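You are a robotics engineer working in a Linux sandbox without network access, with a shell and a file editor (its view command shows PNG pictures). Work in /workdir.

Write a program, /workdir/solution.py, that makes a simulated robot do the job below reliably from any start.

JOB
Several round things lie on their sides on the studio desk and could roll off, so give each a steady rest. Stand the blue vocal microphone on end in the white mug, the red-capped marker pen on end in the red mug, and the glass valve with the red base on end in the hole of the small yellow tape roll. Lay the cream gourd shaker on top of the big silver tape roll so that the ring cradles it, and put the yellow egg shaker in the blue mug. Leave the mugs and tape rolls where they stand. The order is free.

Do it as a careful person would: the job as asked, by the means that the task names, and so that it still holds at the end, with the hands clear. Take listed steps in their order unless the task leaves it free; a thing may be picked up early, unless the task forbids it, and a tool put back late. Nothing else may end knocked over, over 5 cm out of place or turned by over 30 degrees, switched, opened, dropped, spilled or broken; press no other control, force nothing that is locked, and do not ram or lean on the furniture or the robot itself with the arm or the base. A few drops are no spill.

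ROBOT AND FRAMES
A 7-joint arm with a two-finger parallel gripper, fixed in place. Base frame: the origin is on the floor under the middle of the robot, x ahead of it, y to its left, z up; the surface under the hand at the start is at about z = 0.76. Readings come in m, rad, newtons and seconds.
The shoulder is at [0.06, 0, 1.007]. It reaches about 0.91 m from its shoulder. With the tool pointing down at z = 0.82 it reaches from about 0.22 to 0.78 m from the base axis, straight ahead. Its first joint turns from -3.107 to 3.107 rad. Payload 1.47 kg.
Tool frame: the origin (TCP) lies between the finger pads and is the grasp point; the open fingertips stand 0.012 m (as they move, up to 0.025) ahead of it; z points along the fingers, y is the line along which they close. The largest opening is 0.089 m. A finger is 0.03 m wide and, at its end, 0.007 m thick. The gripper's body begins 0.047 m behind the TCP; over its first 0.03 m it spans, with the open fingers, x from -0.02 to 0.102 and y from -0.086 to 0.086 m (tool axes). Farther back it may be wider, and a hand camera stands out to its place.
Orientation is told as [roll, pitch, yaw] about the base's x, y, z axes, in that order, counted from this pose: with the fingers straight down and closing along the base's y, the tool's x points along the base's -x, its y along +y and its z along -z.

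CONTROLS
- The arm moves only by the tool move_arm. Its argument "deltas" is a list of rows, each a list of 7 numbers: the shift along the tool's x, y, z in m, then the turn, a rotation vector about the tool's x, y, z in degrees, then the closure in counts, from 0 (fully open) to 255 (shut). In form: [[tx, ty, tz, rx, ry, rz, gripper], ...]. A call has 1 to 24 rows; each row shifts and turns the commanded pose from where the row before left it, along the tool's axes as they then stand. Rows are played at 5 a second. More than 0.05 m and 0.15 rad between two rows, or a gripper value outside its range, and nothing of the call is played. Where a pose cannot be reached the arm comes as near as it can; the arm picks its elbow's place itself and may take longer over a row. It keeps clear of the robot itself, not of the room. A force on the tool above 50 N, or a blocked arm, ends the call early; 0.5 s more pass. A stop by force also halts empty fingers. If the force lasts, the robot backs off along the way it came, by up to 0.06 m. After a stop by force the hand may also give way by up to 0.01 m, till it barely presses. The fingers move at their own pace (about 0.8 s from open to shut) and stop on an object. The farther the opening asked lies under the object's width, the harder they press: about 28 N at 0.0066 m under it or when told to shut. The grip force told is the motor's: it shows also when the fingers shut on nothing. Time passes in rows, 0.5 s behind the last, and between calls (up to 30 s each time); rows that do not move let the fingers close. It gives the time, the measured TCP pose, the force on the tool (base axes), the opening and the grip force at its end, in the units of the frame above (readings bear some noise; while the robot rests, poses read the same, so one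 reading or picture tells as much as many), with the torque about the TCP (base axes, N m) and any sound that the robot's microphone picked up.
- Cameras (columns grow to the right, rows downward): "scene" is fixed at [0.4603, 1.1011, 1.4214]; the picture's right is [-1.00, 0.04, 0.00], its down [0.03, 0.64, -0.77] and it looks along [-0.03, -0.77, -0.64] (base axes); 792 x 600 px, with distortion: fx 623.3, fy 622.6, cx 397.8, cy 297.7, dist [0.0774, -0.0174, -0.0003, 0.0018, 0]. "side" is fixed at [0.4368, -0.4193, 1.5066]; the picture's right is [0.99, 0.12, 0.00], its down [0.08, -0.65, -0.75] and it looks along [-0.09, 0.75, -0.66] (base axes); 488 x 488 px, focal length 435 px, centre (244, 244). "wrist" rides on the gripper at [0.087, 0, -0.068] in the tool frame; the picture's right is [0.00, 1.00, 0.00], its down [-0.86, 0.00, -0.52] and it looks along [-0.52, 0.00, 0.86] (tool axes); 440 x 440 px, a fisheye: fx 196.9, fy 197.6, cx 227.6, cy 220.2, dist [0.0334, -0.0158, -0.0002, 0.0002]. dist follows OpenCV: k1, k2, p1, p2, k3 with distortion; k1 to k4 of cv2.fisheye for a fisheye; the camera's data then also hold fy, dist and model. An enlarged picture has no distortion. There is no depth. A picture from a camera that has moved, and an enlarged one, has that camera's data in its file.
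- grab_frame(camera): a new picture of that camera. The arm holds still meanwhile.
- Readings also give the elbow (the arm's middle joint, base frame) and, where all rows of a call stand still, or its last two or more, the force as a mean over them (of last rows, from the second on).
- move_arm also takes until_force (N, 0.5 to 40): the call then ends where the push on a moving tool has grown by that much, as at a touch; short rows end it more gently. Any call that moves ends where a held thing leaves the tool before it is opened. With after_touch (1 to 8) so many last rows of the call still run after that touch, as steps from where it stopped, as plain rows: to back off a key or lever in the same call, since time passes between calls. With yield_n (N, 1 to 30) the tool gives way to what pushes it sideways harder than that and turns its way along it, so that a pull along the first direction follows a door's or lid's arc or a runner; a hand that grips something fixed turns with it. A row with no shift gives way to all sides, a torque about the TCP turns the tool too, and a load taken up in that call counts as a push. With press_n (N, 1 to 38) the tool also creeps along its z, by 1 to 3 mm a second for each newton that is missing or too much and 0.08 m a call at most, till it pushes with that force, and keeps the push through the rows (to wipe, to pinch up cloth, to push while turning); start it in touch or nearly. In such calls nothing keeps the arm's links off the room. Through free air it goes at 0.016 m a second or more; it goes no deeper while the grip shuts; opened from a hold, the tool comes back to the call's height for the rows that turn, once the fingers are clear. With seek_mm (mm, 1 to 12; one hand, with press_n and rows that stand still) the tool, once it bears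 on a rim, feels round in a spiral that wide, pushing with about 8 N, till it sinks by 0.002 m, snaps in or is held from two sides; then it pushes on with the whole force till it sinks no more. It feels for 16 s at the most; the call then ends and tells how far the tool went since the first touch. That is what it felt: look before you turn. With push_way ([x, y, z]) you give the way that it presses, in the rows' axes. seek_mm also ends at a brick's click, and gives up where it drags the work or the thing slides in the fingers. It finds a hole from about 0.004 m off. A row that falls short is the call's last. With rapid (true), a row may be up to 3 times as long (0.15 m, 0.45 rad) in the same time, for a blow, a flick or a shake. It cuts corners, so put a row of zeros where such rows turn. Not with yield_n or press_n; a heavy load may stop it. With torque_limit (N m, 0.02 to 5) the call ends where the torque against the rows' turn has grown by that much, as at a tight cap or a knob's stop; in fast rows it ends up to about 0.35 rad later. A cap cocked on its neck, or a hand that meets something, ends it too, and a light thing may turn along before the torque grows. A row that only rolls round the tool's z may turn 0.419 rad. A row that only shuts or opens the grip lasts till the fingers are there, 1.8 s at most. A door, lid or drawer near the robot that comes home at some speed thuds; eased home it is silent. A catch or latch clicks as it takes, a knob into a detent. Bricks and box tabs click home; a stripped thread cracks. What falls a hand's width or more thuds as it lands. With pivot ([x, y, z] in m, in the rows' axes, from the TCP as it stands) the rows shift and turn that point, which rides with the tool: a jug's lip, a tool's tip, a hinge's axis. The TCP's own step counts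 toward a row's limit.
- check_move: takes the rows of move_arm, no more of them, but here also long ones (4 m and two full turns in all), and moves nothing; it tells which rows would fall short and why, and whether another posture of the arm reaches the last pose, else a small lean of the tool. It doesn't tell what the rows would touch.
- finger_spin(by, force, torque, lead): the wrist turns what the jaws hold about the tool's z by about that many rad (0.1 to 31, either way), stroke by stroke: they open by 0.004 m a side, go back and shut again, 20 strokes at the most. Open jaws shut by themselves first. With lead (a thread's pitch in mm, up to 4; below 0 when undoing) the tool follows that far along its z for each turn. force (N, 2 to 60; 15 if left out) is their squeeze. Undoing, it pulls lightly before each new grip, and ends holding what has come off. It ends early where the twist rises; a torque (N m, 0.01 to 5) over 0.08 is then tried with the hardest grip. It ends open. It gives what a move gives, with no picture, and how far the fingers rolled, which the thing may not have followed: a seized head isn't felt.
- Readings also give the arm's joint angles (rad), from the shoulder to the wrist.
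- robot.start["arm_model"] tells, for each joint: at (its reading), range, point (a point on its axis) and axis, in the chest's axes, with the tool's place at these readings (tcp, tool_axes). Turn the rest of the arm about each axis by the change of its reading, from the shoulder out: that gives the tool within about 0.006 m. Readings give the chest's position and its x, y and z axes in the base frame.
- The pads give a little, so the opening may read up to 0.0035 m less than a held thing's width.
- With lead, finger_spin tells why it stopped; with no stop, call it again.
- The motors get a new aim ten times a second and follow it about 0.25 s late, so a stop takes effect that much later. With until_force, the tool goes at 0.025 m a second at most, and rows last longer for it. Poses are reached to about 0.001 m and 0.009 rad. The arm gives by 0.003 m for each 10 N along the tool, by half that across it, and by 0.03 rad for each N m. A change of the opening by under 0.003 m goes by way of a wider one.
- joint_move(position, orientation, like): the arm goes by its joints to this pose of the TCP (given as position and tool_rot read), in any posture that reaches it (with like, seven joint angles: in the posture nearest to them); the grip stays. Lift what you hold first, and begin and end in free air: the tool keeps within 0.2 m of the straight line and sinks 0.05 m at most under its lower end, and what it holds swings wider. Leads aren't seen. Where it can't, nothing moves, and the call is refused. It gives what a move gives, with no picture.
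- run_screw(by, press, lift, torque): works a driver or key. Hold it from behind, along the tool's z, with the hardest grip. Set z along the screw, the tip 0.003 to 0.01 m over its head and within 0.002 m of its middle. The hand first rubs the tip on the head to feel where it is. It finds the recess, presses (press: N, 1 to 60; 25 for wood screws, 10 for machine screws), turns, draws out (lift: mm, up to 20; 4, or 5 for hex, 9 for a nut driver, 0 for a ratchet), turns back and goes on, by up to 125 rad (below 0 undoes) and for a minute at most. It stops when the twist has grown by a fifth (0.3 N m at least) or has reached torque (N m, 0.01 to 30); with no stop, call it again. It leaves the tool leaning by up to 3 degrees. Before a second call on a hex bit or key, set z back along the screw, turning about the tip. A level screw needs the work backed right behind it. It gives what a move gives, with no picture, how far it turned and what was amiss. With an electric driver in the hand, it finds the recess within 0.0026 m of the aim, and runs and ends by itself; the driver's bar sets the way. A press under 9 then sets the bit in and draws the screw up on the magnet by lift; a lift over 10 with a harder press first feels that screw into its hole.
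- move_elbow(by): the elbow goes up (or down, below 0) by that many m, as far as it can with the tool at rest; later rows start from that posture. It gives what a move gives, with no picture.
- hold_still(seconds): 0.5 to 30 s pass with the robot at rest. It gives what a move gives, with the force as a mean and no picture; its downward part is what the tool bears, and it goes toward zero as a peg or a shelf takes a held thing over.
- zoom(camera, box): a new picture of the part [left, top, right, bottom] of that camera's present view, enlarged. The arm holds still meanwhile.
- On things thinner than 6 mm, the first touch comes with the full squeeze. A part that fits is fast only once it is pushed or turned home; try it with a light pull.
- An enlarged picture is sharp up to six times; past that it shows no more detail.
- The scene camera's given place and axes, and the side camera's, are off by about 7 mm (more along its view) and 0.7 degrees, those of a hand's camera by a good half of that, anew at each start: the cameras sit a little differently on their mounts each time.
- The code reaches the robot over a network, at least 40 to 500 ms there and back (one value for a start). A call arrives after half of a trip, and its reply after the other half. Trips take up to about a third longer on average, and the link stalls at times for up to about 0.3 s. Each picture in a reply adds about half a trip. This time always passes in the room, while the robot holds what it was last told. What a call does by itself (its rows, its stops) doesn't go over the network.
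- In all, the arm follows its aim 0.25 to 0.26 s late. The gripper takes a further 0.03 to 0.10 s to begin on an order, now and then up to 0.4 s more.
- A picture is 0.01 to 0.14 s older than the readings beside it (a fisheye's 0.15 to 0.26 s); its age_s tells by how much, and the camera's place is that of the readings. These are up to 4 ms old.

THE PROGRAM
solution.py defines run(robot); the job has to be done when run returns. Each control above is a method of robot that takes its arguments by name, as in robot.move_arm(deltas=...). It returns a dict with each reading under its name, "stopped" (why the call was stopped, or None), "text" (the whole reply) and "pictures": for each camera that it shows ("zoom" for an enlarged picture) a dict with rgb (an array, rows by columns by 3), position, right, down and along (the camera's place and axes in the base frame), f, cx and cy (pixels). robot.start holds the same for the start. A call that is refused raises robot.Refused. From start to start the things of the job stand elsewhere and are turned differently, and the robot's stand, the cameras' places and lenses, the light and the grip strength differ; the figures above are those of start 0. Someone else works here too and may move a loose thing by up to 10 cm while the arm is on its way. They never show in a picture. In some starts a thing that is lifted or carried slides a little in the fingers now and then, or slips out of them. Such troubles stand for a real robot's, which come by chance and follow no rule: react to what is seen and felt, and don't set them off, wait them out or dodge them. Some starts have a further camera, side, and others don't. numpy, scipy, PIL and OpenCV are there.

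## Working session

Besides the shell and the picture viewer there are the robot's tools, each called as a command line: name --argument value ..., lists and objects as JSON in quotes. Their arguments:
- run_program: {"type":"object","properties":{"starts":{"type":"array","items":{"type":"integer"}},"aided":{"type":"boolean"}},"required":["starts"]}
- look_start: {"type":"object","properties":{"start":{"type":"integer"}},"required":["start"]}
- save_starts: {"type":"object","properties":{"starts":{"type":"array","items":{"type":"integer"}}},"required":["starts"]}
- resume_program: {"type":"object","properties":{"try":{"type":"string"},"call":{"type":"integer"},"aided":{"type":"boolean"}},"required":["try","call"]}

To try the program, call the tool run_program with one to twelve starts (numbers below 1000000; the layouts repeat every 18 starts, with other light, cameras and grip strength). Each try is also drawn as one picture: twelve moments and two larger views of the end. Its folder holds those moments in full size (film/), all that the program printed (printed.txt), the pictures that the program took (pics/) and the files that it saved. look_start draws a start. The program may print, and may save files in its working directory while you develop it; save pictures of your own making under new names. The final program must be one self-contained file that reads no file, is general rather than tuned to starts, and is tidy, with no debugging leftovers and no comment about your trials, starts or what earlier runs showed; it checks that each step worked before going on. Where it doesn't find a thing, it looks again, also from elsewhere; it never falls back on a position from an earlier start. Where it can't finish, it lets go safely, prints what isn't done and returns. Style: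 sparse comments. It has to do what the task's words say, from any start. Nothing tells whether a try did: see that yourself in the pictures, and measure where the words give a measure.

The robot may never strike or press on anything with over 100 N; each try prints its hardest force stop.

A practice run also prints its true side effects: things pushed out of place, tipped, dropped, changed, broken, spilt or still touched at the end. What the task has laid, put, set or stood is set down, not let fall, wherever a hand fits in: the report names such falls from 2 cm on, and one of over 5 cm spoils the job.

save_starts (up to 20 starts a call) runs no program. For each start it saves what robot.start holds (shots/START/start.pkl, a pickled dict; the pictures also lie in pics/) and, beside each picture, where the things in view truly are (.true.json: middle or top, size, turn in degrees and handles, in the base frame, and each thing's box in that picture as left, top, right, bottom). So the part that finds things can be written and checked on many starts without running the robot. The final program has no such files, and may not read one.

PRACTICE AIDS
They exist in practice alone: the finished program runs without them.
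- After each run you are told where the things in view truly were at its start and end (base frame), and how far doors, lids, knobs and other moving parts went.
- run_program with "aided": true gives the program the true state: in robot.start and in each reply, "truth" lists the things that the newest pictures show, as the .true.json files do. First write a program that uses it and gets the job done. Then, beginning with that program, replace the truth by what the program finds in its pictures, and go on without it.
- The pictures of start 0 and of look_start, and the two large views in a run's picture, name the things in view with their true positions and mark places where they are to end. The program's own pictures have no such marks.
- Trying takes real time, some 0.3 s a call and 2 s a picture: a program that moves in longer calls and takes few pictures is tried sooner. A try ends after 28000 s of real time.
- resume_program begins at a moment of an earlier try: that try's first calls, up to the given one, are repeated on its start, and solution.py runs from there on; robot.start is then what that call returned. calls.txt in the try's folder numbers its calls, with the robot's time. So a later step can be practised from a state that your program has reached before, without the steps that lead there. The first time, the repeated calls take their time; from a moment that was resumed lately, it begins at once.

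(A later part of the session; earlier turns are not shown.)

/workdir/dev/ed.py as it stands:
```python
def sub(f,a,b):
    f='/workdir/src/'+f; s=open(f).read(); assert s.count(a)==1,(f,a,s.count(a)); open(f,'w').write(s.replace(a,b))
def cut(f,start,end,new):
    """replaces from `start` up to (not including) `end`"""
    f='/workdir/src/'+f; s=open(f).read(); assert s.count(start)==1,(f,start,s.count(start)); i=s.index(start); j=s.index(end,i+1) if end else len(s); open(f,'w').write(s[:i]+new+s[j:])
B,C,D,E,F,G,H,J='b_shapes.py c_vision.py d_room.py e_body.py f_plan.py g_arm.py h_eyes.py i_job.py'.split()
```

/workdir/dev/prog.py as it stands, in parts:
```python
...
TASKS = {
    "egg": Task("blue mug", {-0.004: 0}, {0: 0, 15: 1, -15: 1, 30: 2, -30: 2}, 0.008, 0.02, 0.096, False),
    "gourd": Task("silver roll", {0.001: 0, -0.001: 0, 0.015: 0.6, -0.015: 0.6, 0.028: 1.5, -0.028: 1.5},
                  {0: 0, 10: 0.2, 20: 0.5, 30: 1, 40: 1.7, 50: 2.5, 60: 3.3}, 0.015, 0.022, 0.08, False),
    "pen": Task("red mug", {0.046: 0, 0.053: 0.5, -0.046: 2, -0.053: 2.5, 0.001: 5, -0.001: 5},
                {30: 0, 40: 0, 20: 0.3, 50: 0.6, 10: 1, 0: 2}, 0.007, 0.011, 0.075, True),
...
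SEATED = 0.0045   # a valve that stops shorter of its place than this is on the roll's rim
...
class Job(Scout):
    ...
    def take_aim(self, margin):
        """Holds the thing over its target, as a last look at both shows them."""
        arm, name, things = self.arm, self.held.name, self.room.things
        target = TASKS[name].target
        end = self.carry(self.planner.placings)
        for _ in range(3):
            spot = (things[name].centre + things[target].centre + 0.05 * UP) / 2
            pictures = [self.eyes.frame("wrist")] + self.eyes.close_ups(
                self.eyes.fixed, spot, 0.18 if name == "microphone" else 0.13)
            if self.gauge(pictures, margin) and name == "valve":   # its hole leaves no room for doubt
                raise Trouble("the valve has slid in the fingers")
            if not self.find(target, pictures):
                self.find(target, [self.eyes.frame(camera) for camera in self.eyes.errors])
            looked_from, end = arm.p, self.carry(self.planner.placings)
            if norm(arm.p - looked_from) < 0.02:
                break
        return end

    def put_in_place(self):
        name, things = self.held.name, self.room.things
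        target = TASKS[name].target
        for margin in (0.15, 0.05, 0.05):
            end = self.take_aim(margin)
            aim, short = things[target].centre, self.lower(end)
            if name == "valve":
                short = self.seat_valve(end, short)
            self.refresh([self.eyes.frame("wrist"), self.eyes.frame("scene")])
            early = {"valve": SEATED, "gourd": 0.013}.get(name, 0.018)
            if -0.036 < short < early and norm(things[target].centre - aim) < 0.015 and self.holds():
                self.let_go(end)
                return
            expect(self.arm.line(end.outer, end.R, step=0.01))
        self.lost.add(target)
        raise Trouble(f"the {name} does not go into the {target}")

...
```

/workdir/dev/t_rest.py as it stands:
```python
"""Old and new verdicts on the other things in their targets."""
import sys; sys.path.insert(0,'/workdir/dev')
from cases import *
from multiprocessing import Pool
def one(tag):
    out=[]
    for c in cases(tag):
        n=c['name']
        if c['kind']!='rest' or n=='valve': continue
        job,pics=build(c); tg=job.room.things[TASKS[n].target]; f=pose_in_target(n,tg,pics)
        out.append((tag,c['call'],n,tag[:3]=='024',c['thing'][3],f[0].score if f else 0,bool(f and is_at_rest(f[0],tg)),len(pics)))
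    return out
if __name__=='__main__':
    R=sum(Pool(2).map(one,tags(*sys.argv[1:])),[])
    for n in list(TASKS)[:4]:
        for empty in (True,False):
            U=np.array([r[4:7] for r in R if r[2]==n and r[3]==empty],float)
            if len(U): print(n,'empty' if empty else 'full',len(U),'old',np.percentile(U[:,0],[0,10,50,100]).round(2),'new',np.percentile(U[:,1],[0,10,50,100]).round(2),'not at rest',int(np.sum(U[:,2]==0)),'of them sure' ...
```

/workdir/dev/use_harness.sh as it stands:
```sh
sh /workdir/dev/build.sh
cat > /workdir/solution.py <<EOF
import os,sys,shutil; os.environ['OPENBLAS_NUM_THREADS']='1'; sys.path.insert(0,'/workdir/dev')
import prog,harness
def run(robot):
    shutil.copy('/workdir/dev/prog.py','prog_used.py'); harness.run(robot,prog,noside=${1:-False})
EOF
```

```bash
cd /workdir; cat src/d_room.py src/e_body.py src/f_plan.py
```

```text
# ---------------------------------------------------------------- the desk and what stands on it

# The gooseneck lamp and the end of the desk that it is clamped to, measured from the foot of its neck.
LAMP_FOOT = np.array([[0.042, -0.018], [0.042, 0.02], [-0.03, 0.02], [-0.03, -0.018]])
DESK_END = np.array([[0.74, 0.112], [0.042, 0.112], [-0.024, -0.019], [-0.075, -0.144], [-0.2, -0.52],
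                     [0.74, -0.52]])
LAMP_NECK = np.array([[0.03, 0, 0.015], [0, 0, 0.02], [0.011, -0.003, 0.16], [0.034, -0.01, 0.23],
                      [0.075, -0.022, 0.305], [0.115, -0.033, 0.335], [0.15, -0.043, 0.32], [0.151, -0.043, 0.29]])
LAMP_SPOT = np.array([0.2, -0.06, 0.0])
CELL = 0.005
MAP_LOW, MAP_HIGH = np.array([-0.4, -1.0]), np.array([1.3, 1.2])
CLUTTER_HEIGHT = 0.055


def wood_map(pictures):
    """The desk's plane from above: 1 where the pictures show wood, -1 where not, 0 where they don't tell."""
    xy = grid(MAP_LOW, MAP_HIGH, CELL)
    points = np.concatenate([xy, np.full(xy.shape[:2] + (1,), DESK)], -1)
    total, count = np.zeros(xy.shape[:2]), np.zeros(xy.shape[:2])
    for picture in pictures:
        uv = picture.project(points)
        seen = picture.shows(points, uv)
        brightest = cv2.remap(picture.rgb.min(-1), uv.astype(np.float32), None, cv2.INTER_LINEAR)
        weight = seen * ramp(brightest, 225, 190)
        total += weight * (2 * picture.colour(uv, WOOD) - 1)
        count += weight
    return (total / np.maximum(count, 0.5)).astype(np.float32)


def find_lamp(wood):
    """The place and the axes of the gooseneck lamp, or None."""
    def best_fit(stride, yaws):
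        cell, chart = stride * CELL, cv2.blur(wood, (stride, stride))[::stride, ::stride]
        half = int(0.9 / cell)
        offsets = cell * grid([-half] * 2, [half + 1] * 2, 1)
        fits = []
        for yaw in yaws:
            axes = turn(yaw * UP)[:2, :2]
            top, foot = (cv2.fillPoly(np.zeros(offsets.shape[:2], np.float32), [np.round(
                16 * (outline @ axes.T / cell + half))[:, ::-1].astype(np.int32)], 1, shift=4)
                for outline in (DESK_END, LAMP_FOOT))
            edge, beyond = (cv2.blur(top, (int(size / cell) | 1,) * 2) for size in (0.07, 0.4))
            pattern = (top - edge - 0.3 * beyond * (1 - top)) * (offsets @ axes[:, 1] > -0.35) * (1 - foot)
            pattern -= 0.8 * foot * top
            scores = cv2.filter2D(chart, -1, pattern / np.abs(pattern).sum(), borderType=cv2.BORDER_CONSTANT)
            place = MAP_LOW + cell * np.array(np.unravel_index(np.argmax(scores), scores.shape))
            fits.append((scores.max(), yaw, *place))
        return max(fits)

    _, yaw, _, _ = best_fit(3, np.radians(np.arange(0, 360, 3)))
    score, yaw, x, y = best_fit(1, yaw + np.radians(np.arange(-3, 3.1, 0.75)))
    return (np.array([x, y, DESK]), turn(yaw * UP)) if score > 0.35 else None


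def find_handle(mug, pictures):
    """The direction in which a mug's handle points: it shows as a narrow arc that differs from both its sides."""
    ways = heading(np.radians(np.arange(0, 360, 4)))[:, None]
    angles = np.radians(np.linspace(-55, 80, 10))[:, None]
    points = mug.centre + (0.045 + 0.026 * np.cos(angles)) * ways + (0.051 + 0.027 * np.sin(angles)) * UP
    tangents = np.gradient(points, axis=1)
    scores = np.zeros(len(ways))
    for picture in pictures:
        across = 0.01 * unit(np.cross(tangents, points - picture.position))
        uv = picture.project(points)
        middle, left, right = (cv2.remap(picture.rgb, picture.project(points + k * across).astype(np.float32), None,
                                         cv2.INTER_LINEAR) for k in (0, 1, -1))
        ridge = np.sqrt(np.maximum(dot(middle - left, middle - right), 0)) / (norm(middle + left + right) / 3 + 30)
        glaze = picture.colour(uv, mug.shape.key) + 1 - picture.colour(uv, WOOD)
        scores += np.mean((glaze * ramp(ridge, 0.03, 0.3) - 0.3) * picture.shows(points, uv), 1)
    return ways[np.argmax(scores + 0.5 * (np.roll(scores, 1) + np.roll(scores, -1))), 0]


def segment_distance(points, a, b):
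    t = np.clip(dot(points - a, b - a) / dot(b - a, b - a), 0, 1)
    return norm(points - a - t[..., None] * (b - a))


def box_distance(across, along):
    return np.hypot(np.maximum(across, 0), np.maximum(along, 0)) + np.minimum(np.maximum(across, along), 0)


def thing_distance(points, thing):
    shape = thing.shape
    s = dot(points - thing.centre, thing.axis)
    r = norm(points - thing.point(s))
    along = np.maximum(shape.foot - s, s - shape.top)
    if shape.hollow:
        return box_distance(np.maximum(shape.bore - r, r - shape.radius), along)
    return box_distance(r - shape.radius_at(np.clip(s, shape.foot + 0.001, shape.top - 0.001)), along)


class Room:
    """What is known of the desk top."""

    def __init__(self):
        self.things, self.handles = {}, {}
        self.lamp = self.clutter = self.inland = None

    def map_clutter(self, wood):
        """Notes the desk's extent, and whatever else than the job's things covers it."""
        def disc(size):
            return cv2.getStructuringElement(cv2.MORPH_ELLIPSE, (size, size))

        solid = cv2.morphologyEx((wood > 0.2).astype(np.uint8), cv2.MORPH_OPEN, disc(7))
        outlines, _ = cv2.findContours(solid, cv2.RETR_EXTERNAL, cv2.CHAIN_APPROX_SIMPLE)
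        top = cv2.fillPoly(np.zeros_like(solid), [cv2.convexHull(max(outlines, key=cv2.contourArea))], 1)
        covered = (wood < -0.4) & (cv2.erode(top, disc(5)) > 0)
        xy = grid(MAP_LOW, MAP_HIGH, CELL)
        for thing in self.things.values():
            shape = thing.shape
            points = np.concatenate([xy, np.full(xy.shape[:2] + (1,), thing.centre[2])], -1)
            covered &= (norm(points - thing.centre) > shape.radius + 0.012 if shape.hollow
                        else thing_distance(points, thing) > 0.008)
        covered = cv2.morphologyEx(covered.astype(np.uint8), cv2.MORPH_CLOSE, disc(3))
        covered = cv2.morphologyEx(covered, cv2.MORPH_OPEN, disc(7))
        self.clutter = CELL * (cv2.distanceTransform(1 - covered, cv2.DIST_L2, 5) - 0.5)
        self.inland = CELL * cv2.distanceTransform(top, cv2.DIST_L2, 5)

    @staticmethod
    def look_up(chart, points):
        i, j = np.moveaxis(np.clip(np.round((points[..., :2] - MAP_LOW) / CELL), 0,
                                   np.array(chart.shape) - 1).astype(int), -1, 0)
        return chart[i, j]

    def distance(self, points, skip=()):
        """From each point to the nearest obstacle, other than the desk top and the things named in `skip`."""
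        gaps = [box_distance(norm(level(points) - SHOULDER) - 0.09, points[..., 2] - 1.07)]
        for name, thing in self.things.items():
            if name in skip:
                continue
            gaps.append(thing_distance(points, thing))
            if name in self.handles:
                grip = thing.centre + 0.056 * self.handles[name]
                gaps.append(segment_distance(points, grip + 0.035 * UP, grip + 0.065 * UP) - 0.021)
        if self.clutter is not None:
            gaps.append(box_distance(self.look_up(self.clutter, points), points[..., 2] - DESK - CLUTTER_HEIGHT))
        if self.lamp is not None:
            local = (points - self.lamp[0]) @ self.lamp[1]
            gaps += [segment_distance(local, a, b) - 0.018 - 0.025 * b[2] for a, b in zip(LAMP_NECK, LAMP_NECK[1:])]
            cabinet = box_distance(local @ [0.98, -0.2, 0] + 0.04, local @ [0.2, 0.98, 0] - 0.125)
            gaps += [box_distance(cabinet, 0.29 - local[..., 2]),   # the loudspeaker behind the desk,
                     local @ [0.93, -0.37, 0] + 0.13,               # its stand,
                     box_distance(local[..., 0] - 0.05, local[..., 1] + 0.48)]   # and the screen
        return np.min(gaps, 0)

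    def hides(self, eye, points, name):
        """Which of the points lie behind other things than the named one."""
        hidden = np.zeros(len(points), bool)
        ray = points - eye
        for thing in self.things.values():
            shape = thing.shape
            if thing.name == name:
                continue
            if shape.hollow:
                start = level(eye - thing.centre)
                a, b = dot(level(ray), ray) + 1e-12, ray @ start
                for radius, sign in ((shape.radius, -1), (shape.bore, -1), (shape.radius, 1)):
                    root = b * b - a * (start @ start - radius ** 2)
                    t = (sign * np.sqrt(np.abs(root)) - b) / a
                    hidden |= (root > 0) & (t > 0) & (t < 1) & (eye[2] + t * ray[:, 2] < DESK + shape.top)
            else:
                radius = shape.radius_at(0.0)
                hidden |= rod_hides(thing.point(shape.foot + radius), thing.point(shape.top - radius), radius, eye, ray)
        return hidden


def rod_hides(a, b, radius, eye, ray):
    """Which of the rays from the eye pass through a rod with round ends."""
    across = (b - a) - (ray @ (b - a) / dot(ray, ray))[:, None] * ray
    nearest = a - eye + np.clip(across @ (eye - a) / (dot(across, across) + 1e-12), 0, 1)[:, None] * (b - a)
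    t = dot(nearest, ray) / dot(ray, ray)
    return (t > 0) & (t < 1) & (norm(nearest - t[:, None] * ray) < radius)


# ---------------------------------------------------------------- the robot's body

WIDEST = 0.0887
PAD_HALF, PAD_LENGTH = 0.015, 0.038
CAMERA = np.array([0.087, 0.0, -0.068])
HAND_BALLS = np.array(
    [[0, y, -0.067, 0.02] for y in (-0.03, 0, 0.03)] + [[0, y, -0.095, 0.027] for y in (-0.024, 0.024)]
    + [[0, y, -0.13, 0.036] for y in (-0.014, 0.014)] + [[0, 0, z, 0.041] for z in (-0.17, -0.21, -0.25)]
    + [[-0.039, 0, z, 0.021] for z in (-0.092, -0.108)] + [[0, -0.042, -0.162, 0.015]]
    + [[0.06, 0, -0.105, 0.012], [0.09, 0, -0.078, 0.022]])
# Along the forearm from the wrist, along the wrist's hinge, and radius.
FOREARM_BALLS = np.array([[0, 0.022, 0.043], [0, -0.046, 0.043], [-0.055, -0.062, 0.031], [-0.1, -0.048, 0.031],
                          [-0.145, -0.008, 0.047], [-0.19, 0, 0.046], [-0.24, 0, 0.046], [-0.29, 0, 0.05]])


def fingertip(width):
    """How far the fingertips stand ahead of the TCP at this opening."""
    return np.sqrt(0.055 ** 2 - (width / 2 - 0.009) ** 2) - 0.03


def finger_balls(width):
    one = np.array([[x, 0.0038, -d, 0.0038] for x in (-0.0122, 0, 0.0122) for d in (0.0038, 0.014, 0.025, 0.036)]
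                   + [[0, 0.0075, -d, 0.007] for d in (0.015, 0.027, 0.038)]
                   + [[0, 0.009, -0.046, 0.009], [0, 0.019, -0.056, 0.01], [0, 0.031, -0.072, 0.011]])
    one += [0, width / 2, fingertip(width), 0]
    return np.vstack([one, one * [1, -1, 1, 1]])


def thing_balls(thing):
    shape = thing.shape
    inset = min(shape.radius, 0.012)
    s = np.linspace(shape.foot + inset, shape.top - inset, 10)
    return np.column_stack([thing.point(s), shape.radius_at(s)])


def hand_hides(p, R, width, eye, points):
    """Which of the points the hand covers for this eye."""
    tip, y = fingertip(width), width / 2
    boxes = [((-0.021, -0.052, -0.1), (0.021, 0.052, -0.045)), ((-0.057, -0.052, -0.3), (0.04, 0.052, -0.08))]
    for side in (1, -1):
        boxes += [((-0.017, side * y, tip - 0.05), (0.017, side * (y + 0.016), tip + 0.001)),
                  ((-0.014, side * (y - 0.003), tip - 0.09), (0.014, side * (y + 0.042), tip - 0.04))]
    eye, points = (eye - p) @ R, (points - p) @ R
    if norm(eye) > 0.2:
        boxes.append(((0.04, -0.015, -0.12), (0.11, 0.015, -0.06)))
    hidden = np.zeros(len(points), bool)
    for box in np.array(boxes):
        t = (box[:, None] - eye) / (points - eye + 1e-12)
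        first, last = t.min(0).max(-1), t.max(0).min(-1)
        hidden |= (first < last) & (first > 0) & (first < 1)
    return hidden


class Chain:
    """The arm's kinematics, for many postures at once."""

    def __init__(self, start):
        model, chest = start["arm_model"], np.array(start["chest position"])
        self.at, self.axes = np.array(model["at"]), unit(model["axis"])
        self.low, self.high = np.array(model["range"]).T + [[0.08], [-0.08]]
        self.low[3] = 0.6   # short of a straight elbow
        self.points, self.tcp = model["point"] + chest, model["tcp"] + chest
        self.tool = Rotation.from_matrix(np.transpose(model["tool_axes"])).as_matrix()
        self.skews = np.cross(np.eye(3), self.axes[:, None])

    def forward(self, q):
        """The TCP, the tool's axes, and a point and the axis of each joint."""
        R, shift = np.tile(np.eye(3), (len(q), 1, 1)), 0
        points, axes = np.empty((2, len(q), 7, 3))
        for i, (angle, skew) in enumerate(zip((q - self.at).T[..., None, None], self.skews)):
            points[:, i], axes[:, i] = R @ self.points[i] + shift, R @ self.axes[i]
            R = R @ (np.eye(3) + np.sin(angle) * skew + (1 - np.cos(angle)) * (skew @ skew))
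            shift = points[:, i] - R @ self.points[i]
        return R @ self.tcp + shift, R @ self.tool, points, axes

    def inverse(self, p, R, near=None):
        """Postures with the elbow up that reach the poses, and which of them do."""
        if near is None:
            wrist = p - 0.25 * R[:, :, 2]
            q = np.tile([0, 0.2, 0, 1.6, 0, 1.3, 0.0], (len(p), 1))
            q[:, 0] = np.arctan2(wrist[:, 1], wrist[:, 0] - 0.06)
            seeded = self.forward(q)[1]
            q[:, 6] = np.arctan2(dot(R[:, :, 0], seeded[:, :, 1]) - dot(R[:, :, 1], seeded[:, :, 0]),
                                 dot(R[:, :, 0], seeded[:, :, 0]) + dot(R[:, :, 1], seeded[:, :, 1]))
        else:
            q = np.array(near)
        for _ in range(30 if near is None else 10):
            tcp, tool, points, axes = self.forward(q)
            miss = np.hstack([p - tcp, 0.3 * Rotation.from_matrix(R @ tool.swapaxes(1, 2)).as_rotvec()])
            columns = np.concatenate([np.cross(axes, tcp[:, None] - points), 0.3 * axes], 2)
            rows = columns.swapaxes(1, 2)
            drift = (-0.15 * q * np.eye(7)[2] * (near is None))[..., None]
            step = (drift + columns @ np.linalg.solve(rows @ columns + 2e-4 * np.eye(6),
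                                                      miss[..., None] - rows @ drift))[..., 0]
            q = q + step / np.maximum(1, np.abs(step).max(1, keepdims=True) / 0.3)
            q[:, :6] = np.clip(q[:, :6], self.low[:6], self.high[:6])
        if near is None:
            q[:, 6] = (q[:, 6] + np.pi) % (2 * np.pi) - np.pi
        return q, (norm(miss) < 0.002) & (q[:, 6] > self.low[6]) & (q[:, 6] < self.high[6]) & (q[:, 5] < 2.65)

    @staticmethod
    def strain(q):
        """A cost for postures that leave the arm little freedom."""
        return (2 * ramp(q[:, 3], 1.0, 0.6) ** 2 + ramp(q[:, 3], 2.7, 3.1) + 2 * ramp(np.abs(q[:, 6]), 2.5, 3.0)
                + ramp(q[:, 5], 0.45, 0.0) + ramp(q[:, 5], 2.3, 2.7) + ramp(np.abs(q[:, 4]), 1.6, 2.6)
                + ramp(np.abs(q[:, 2]), 0.3, 1.3))

    def balls(self, q, riding):
        """Centres and radii of balls that fill the forearm and the wrist, followed by those riding on the tool."""
< truncated lines 284-324 >
... reached from `outer` and left toward `away` in straight lines."""
    cost: float
    p: np.ndarray
    R: np.ndarray
    outer: np.ndarray
    away: np.ndarray
    q: np.ndarray       # the posture at `outer`
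    width: float        # the opening of the empty fingers


def combinations(*choices):
    return [a.ravel() for a in np.meshgrid(*choices, indexing="ij")]


def carrying(held, axes, sides):
    """Tool axes that give the held thing these axes, and turn its upper side these ways."""
    return tool_axes(axes, sides) @ tool_axes(held.axis, np.asarray(held.side)).T


class Planner:
    def __init__(self, chain, room):
        self.chain, self.room = chain, room
        self.random = np.random.default_rng(0)
        self.bumps = []   # where the arm's balls were when something unseen stopped it

    def avoid(self, postures):
        self.bumps += list(self.chain.balls(np.array(postures), HAND_BALLS)[0])

    def clearance(self, q, width, held=None, skip=(), low=False):
        """The least gap around arm, hand and held thing. With `low` the latter two may come down to the desk."""
        soft = finger_balls(width) if held is None else np.vstack([finger_balls(width), thing_balls(held)])
        centres, radii = self.chain.balls(q, np.vstack([HAND_BALLS, soft]))
        height = centres[..., 2] - DESK
        if low:
            height[:, -len(soft):] = 1
        gaps = [norm(centres[:, :len(bump)] - bump).max(1) - 0.06 for bump in self.bumps]
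        return np.min(gaps + [(np.minimum(self.room.distance(centres, skip), height) - radii).min(1)], 0)

    def moves(self, cost, p, R, outer, legs, skip):
        """Keeps the poses that can be reached and left. `legs` lists (shift, opening, held thing) from each pose."""
        q, ok = self.chain.inverse(p, R)
        index = np.flatnonzero(ok)
        q, gap, ends = q[index], np.ones(len(index)), []
        cost = cost[index] + self.chain.strain(q)
        for shift, width, held in legs:
            if not len(index):
                return []
            end, ok = self.chain.inverse(p[index] + shift[index], R[index], q)
            for t in (0, 0.12, 0.3, 0.6, 1):
                gap = np.minimum(gap, self.clearance(q + t * (end - q), width, held, skip, low=True))
            cost = cost + 0.5 * self.chain.strain(end) + 2 * ramp(np.abs(end - q).max(1), 0.6, 1.2)
            ok &= gap > -0.004
            index, q, gap, cost, ends = index[ok], q[ok], gap[ok], cost[ok], [e[ok] for e in ends + [end]]
        cost = cost + np.interp(gap, [-0.004, 0.003, 0.012, 0.03], [9, 2.5, 0.5, 0])
        return [Move(cost[k], p[i], R[i], p[i] + outer[i], p[i] + legs[-1][0][i], ends[0][k], legs[-1][1])
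                for k, i in enumerate(index)]

    def grasps(self, thing, place, pitch, flip):
        """Ways to take a thing that all hold it alike, best first."""
        task, shape, u = TASKS[thing.name], thing.shape, thing.axis
        upright = abs(u[2]) > 0.6
        rolls = np.arange(0, 360, 20) if upright else np.array([0, 8, -8, 16, -16, 24, -24, 32, -32])
        roll, spare = combinations(np.radians(rolls), [0.024, 0.012, 0.007])
        above = turn(roll[:, None] * u) @ tool_axes(u, UP + [1e-6, 0, 0])[:, 0]
        sin, cos = np.sin(pitch), np.cos(pitch)
        R = tool_axes(-cos * above - sin * u, flip * (cos * u - sin * above))
        grip, width = thing.point(place), 2 * shape.radius_at(place)
        opening = np.minimum(width + spare, WIDEST)
        dip = np.maximum(*(np.abs(R[:, 2, 1]) * (w / 2 + 0.007) + fingertip(w) - fingertip(width)
                           for w in (width, opening)))
        room_below = (grip[2] - DESK - 0.002 - dip) / np.maximum(above[:, 2], 0.3)
        depth = np.minimum(task.depth + (0 if task.stands else PAD_HALF * abs(sin)), room_below)
        x = np.linspace(-PAD_HALF, PAD_HALF, 31)
        behind = (depth[:, None] + sin * x - PAD_HALF * abs(sin)) / cos
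        touch = (behind > 0.0015) & (behind < PAD_LENGTH)
        count = np.maximum(touch.sum(1), 1)
        p = (grip - (flip * dot(touch, x) / count)[:, None] * R[:, :, 0]
             - (fingertip(width) - dot(touch, behind) / count)[:, None] * R[:, :, 2])
        if (thing_distance(HAND_BALLS[:, :3], thing.in_tool(p[0], R[0])) - HAND_BALLS[:, 3]).min() < 0.003:
            return []
        firm = ((count - 1) * 0.001 / cos >= task.contact) & (depth > 0.5 * task.depth)
        cost = (np.interp(spare, [0.007, 0.012, 0.024], [3, 0.7, 0]) + 2 * (1 - depth / depth.max())
                + (0 if upright else 2 * np.abs(roll)))
        found = []
        for w in np.unique(opening[firm]):
            use = firm & (opening == w)
            back = -STANDOFF * R[use, :, 2]
            lift = 0.03 * UP + (0 if upright else 0.2) * level(back)
            legs = [(back, w, None), (lift, width, None)]
            found += [replace(move, width=w) for move in
                      self.moves(cost[use], p[use], R[use], back, legs, [thing.name])]
        return sorted(found, key=lambda move: move.cost)

    def placings(self, held, width):
        """Ways to bring a held thing to rest in its target."""
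        task, shape = TASKS[held.name], held.shape
        target = self.room.things[task.target]
        yaws = np.radians(np.arange(0, 360, 12))
        held = top_up(held)
        if task.stands:
            yaw, lean = combinations(yaws, np.radians([0, 8, 16] if "mug" in task.target else [0]))
            axes = unit(UP + np.tan(lean)[:, None] * heading(yaw))
            R = carrying(replace(held, side=UP), axes, heading(yaw))
            centres = target.centre + task.floor * UP + (task.floor - 0.052) * level(axes)
            cost = 8 * lean
            rise = (target.shape.top + 0.02 - task.floor - rest_foot(held)) * axes
        elif held.name == "gourd":
            yaw, roll = combinations(yaws, np.radians([0, 45, -45]))   # it has eight flat sides
            R = turn(roll[:, None] * heading(yaw)) @ carrying(held, heading(yaw), UP)
            centres, cost = target.centre + task.floor * UP, 2 * np.abs(roll)
            rise = np.tile(0.035 * UP, (len(R), 1))
        else:
            yaw, lean = combinations(yaws, np.radians([0, 5, -5, 10, -10, 14, -14, 18, -18, 22, -22, 26, -26,
                                                       30, -30, 35, -35]))
            R = tool_axes(np.tan(lean)[:, None] * heading(yaw) - UP, heading(yaw))
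            centres, cost = target.centre + (task.floor + 0.012 * np.abs(lean))[:, None] * UP, 5 * np.abs(lean)
            rise = np.tile(0.05 * UP, (len(R), 1))
        p = centres - R @ held.centre
        opening = min(WIDEST, width + 0.005 if held.name == "egg" else 2 * shape.radius + 0.02)
        skip = [held.name] + ([task.target] if held.name == "egg" else [])
        away = rise if held.name == "egg" else -STANDOFF * R[:, :, 2]
        return self.moves(cost, p, R, rise, [(rise, width, None), (away, opening, None)], skip)

    def layings(self, held, width):
        """Ways to lay a held thing on a free part of the desk, with its top toward the robot."""
        xy = grid(MAP_LOW, MAP_HIGH, 0.03).reshape(-1, 2)
        xy = xy[np.abs(norm(xy - SHOULDER[:2]) - 0.54) < 0.13]
        k, swing = combinations(range(len(xy)), np.radians([0, 30, -30, 55, -55]))
        centres, axes = held.shape.lying(xy[k], np.arctan2(-xy[k, 1], SHOULDER[0] - xy[k, 0]) + swing)
        points = centres[:, None] + np.linspace(held.shape.foot, held.shape.top, 7)[:, None] * axes[:, None]
        gap = np.minimum(self.room.distance(points, [held.name]),
                         self.room.look_up(self.room.inland, points) - 0.03).min(1) - held.shape.radius
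        cost = np.abs(swing) + 3 * ramp(gap, 0.05, 0.01) + 5 * ramp(norm(xy[k] - SHOULDER[:2]), 0.55, 0.75)
        if self.room.lamp is not None:   # its light washes the colours out
            cost += ramp(norm(level(centres - self.room.lamp[0] - self.room.lamp[1] @ LAMP_SPOT)), 0.16, 0.1)
        use = np.argsort(np.where(gap > 0.01, cost, np.inf))[:min(200, np.sum(gap > 0.01))]
        rise, found = np.tile(0.05 * UP, (len(use), 1)), []
        for lift in (0, 0.009, 0.018, 0.03):   # where it can't be laid flat, its far end goes down first
            if len(use) and len(found) < (3 if lift < 0.02 else 1):
                R = carrying(held, unit(axes[use] - np.sign(held.axis[2]) * lift / held.shape.top * UP), UP)
                legs = [(rise, width, None), (-STANDOFF * R[:, :, 2], min(WIDEST, width + 0.02), None)]
                found += self.moves(cost[use] + 300 * lift, centres[use] + lift * UP - R @ held.centre, R, rise, legs,
                                    [held.name])
        return found

    def lookouts(self, point, distance, width, name):
        """Poses from which the wrist camera sees a point from above: their costs, postures and tool axes."""
        outward = np.arctan2(point[1], point[0] - SHOULDER[0])
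        yaw, sight, lean, side = combinations(np.radians(np.arange(-150, 151, 30)), np.radians([0, 22]),
                                              np.radians([0, 15, 30, 45]), np.radians([0, 50, -50]))
        ray = unit(np.tan(lean)[:, None] * heading(outward + side) - UP)
        R = tool_axes(ray, heading(outward + yaw)) @ turn(sight[:, None] * [0, 1, 0])
        q, ok = self.chain.inverse(point - distance * ray - R @ CAMERA, R)
        ok &= (self.clearance(q, width) > 0.035) & ((lean > 0) | (side == 0))
        ok[ok] = [not self.room.hides(point - distance * way, point[None], name)[0] for way in ray[ok]]
        end_on = SHAPES[name].slender & (lean < 0.4)
        return (3 * lean + 8 * end_on + self.chain.strain(q))[ok], q[ok], R[ok]

    def plans(self, thing, regrasp, limit):
        """Grasps that lead on, best first: the cost of all, the grasp, and whether it serves for the target."""
        task, found = TASKS[thing.name], []
        sequels = [(self.placings, 0)] + [(self.layings, REGRASP_COST)] * regrasp
        for base, place, pitch, flip in sorted(
                (a + b, place, np.radians(pitch if place >= 0 else -pitch), flip)
                for place, a in task.grips.items() for pitch, b in task.pitches.items() for flip in (1, -1)):
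            bound = min([limit] + [plan[0] + 0.3 for plan in found])
            if base > bound:
                break
            group = self.grasps(thing, place, pitch, flip)[:3]
            for destinations, extra in sequels:
                if group and base + extra + group[0].cost < bound:
                    ends = destinations(thing.in_tool(group[0].p, group[0].R), 2 * thing.shape.radius_at(place))
                    for grasp in group if ends else []:
                        # The grip never comes out just as planned, so more than one end should be open.
                        costs = sorted(end.cost + travel(grasp.q, end.q) for end in ends)
                        onward = np.mean((costs + [costs[0] + 6] * 2)[:3])
                        found.append((base + grasp.cost + extra + onward, grasp, not extra))
        return sorted((plan for plan in found if plan[0] < limit), key=lambda plan: plan[0])

    def escape(self, q, gaps):
        """Small steps that lead from a posture out into the open."""
        steps = [q]
        while len(steps) < 9 and gaps(steps[-1][None])[0] < 0.045:
            shifts = unit(self.random.normal(0, 1, (150, 7)) * [0.6, 0.6, 0.1, 1, 1, 1, 0.5])
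            tries = np.clip(steps[-1] + 0.08 * shifts, self.chain.low, self.chain.high)
            steps.append(tries[np.argmax(gaps(tries) + gaps((tries + steps[-1]) / 2))])
        return steps

    def route(self, start, goal, width, held=None):
        """Postures that lead from one posture to another clear of everything, with a load over the desk; or None."""
        def gaps(q):
            return self.clearance(q, width, held, [held.name] if held else [])

        ends = np.array([start, goal])
        end_gaps = gaps(ends)

        def over_desk(q, border):
            p, R = self.chain.forward(np.vstack([ends, q]))[:2]
            load = level(p + R @ held.centre)
            inland = self.room.look_up(self.room.inland, load)
            need = (inland[:2] - 0.012 + 0.4 * norm(load[:, None] - load[:2])).min(1)
            return np.all(inland >= np.minimum(need, border))

        def passable(a, b, margin):
            q = np.linspace(a, b, int(np.abs(b - a).max() / 0.03) + 3)
            tcp = self.chain.forward(q)[0]
            need = np.minimum(margin, (end_gaps - 0.003 + 0.035 * norm(q[:, None] - ends)).min(1))
            return (segment_distance(tcp, tcp[0], tcp[-1] + 1e-6).max() < 0.12
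                    and tcp[:, 2].min() > min(tcp[0, 2], tcp[-1, 2]) - 0.03
                    and (held is None or over_desk(q, 5 * (margin - 0.011))) and np.all(gaps(q) > need))

        if passable(start, goal, 0.025):
            return [goal]
        for scatter, margin in ((0.04, 0.025), (0.1, 0.025), (0.1, 0.016), (0.18, 0.01)):
            way_out, way_in = self.escape(start, gaps), self.escape(goal, gaps)
            between = np.linspace(way_out[-1], way_in[-1], 5)[self.random.integers(5, size=90)]
            p, R = self.chain.forward(between)[:2]
            p += self.random.normal(0, scatter, p.shape) * [1, 1, 0]
            p[:, 2] += self.random.uniform(0, 0.05 + 1.6 * scatter, len(p))
            q, ok = self.chain.inverse(p, R, between)
            nodes = np.vstack([ends, *way_out[1:], *way_in[1:], q[ok & (gaps(q) > 0.03)]])
            tcp = self.chain.forward(nodes)[0]
            lengths = travel(nodes[:, None], nodes) + norm(tcp[:, None] - tcp) + 0.05
            checked = set()
            for _ in range(200):
                reach, before = dijkstra(lengths, indices=1, return_predecessors=True)
                if np.isinf(reach[0]):
                    break
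                path = [0]
                while path[-1] != 1:
                    path.append(before[path[-1]])
                for a, b in zip(path, path[1:]):
                    if (a, b) not in checked and not passable(nodes[a], nodes[b], margin):
                        lengths[a, b] = lengths[b, a] = np.inf
                        lengths[[a, b]] += 0.02   # other ways through these postures are likely blocked too
                        break
                    checked.add((a, b))
                else:
                    return list(nodes[path[1:]])
        return None


def top_up(held):
    """The held thing with its axis toward the end that will be on top: the pen may stand on either."""
    return replace(held, axis=-held.axis) if held.name == "pen" and held.centre @ held.axis > 0 else held


def rest_foot(thing):
    """How far its lowest point lies along the axis; the valve's pins stand out from its outline."""
    return -0.048 if thing.name == "valve" else thing.shape.foot


def travel(a, b):
    return 0.15 * norm((a - b) * [1.5, 1.5, 1, 1, 1, 1, 0.7])
```

```bash
cd /workdir; export OPENBLAS_NUM_THREADS=1; cat > v/x.py <<'EOF'
import sys; sys.path.insert(0,'/workdir/dev')
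from ed import *
sub(J,"""            early = {"valve": SEATED, "gourd": 0.013}.get(name, 0.018)
            if -0.036 < short < early and""","""            if -late < short < early and""")
sub(J,"""        target = TASKS[name].target
        for margin in (0.15, 0.05, 0.05):
""","""        target = TASKS[name].target
        early, late = {"valve": (SEATED, 0.008), "gourd": (0.013, 0.036)}.get(name, (0.018, 0.036))
        for margin in (0.15, 0.05, 0.05):
""")
EOF
python v/x.py; sh dev/use_harness.sh; (python dev/t_vrest.py 023 024 > v/r1.txt & python dev/t_rest.py 023 024 > v/r2.txt; wait); tail -40 v/r1.txt; tail -30 v/r2.txt
```

```text
023_start112 185 up True s0.41 err1 lean1 trueoff2 wr0.00 sc0.47 wr0.00 si0.27
023_start112 208 up True s0.41 err6 lean10 trueoff2 wr0.13 sc0.47 wr0.13 si0.22
EMPTY 12 score pct [0.08 0.1  0.11 0.12 0.2 ] err [178.2 336.9 352.5]
up 40 score pct [0.41 0.52 0.64 0.71 0.76] err [1.  1.5 5.9]
LEAN 20 score pct [0.52 0.59 0.64 0.68 0.73] err [1.8 2.9 3. ]
egg empty 18 old [0.01 0.02 0.02 0.05] new [0.01 0.02 0.02 0.05] not at rest 0 of them sure 0
egg full 25 old [0.1  0.18 0.58 0.85] new [0.04 0.09 0.6  0.85] not at rest 0 of them sure 0
gourd empty 18 old [0.02 0.02 0.1  0.14] new [0.02 0.02 0.1  0.14] not at rest 1 of them sure 0
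gourd full 12 old [0.35 0.38 0.49 0.7 ] new [0.35 0.38 0.49 0.7 ] not at rest 0 of them sure 0
pen empty 18 old [0.03 0.08 0.12 0.2 ] new [0.03 0.08 0.12 0.2 ] not at rest 0 of them sure 0
pen full 13 old [0.44 0.48 0.62 0.75] new [0.48 0.5  0.62 0.75] not at rest 0 of them sure 0
microphone empty 17 old [0.02 0.03 0.13 0.44] new [0.02 0.03 0.07 0.14] not at rest 0 of them sure 0
microphone full 12 old [0.37 0.43 0.5  0.59] new [0.37 0.42 0.52 0.59] not at rest 0 of them sure 0
```

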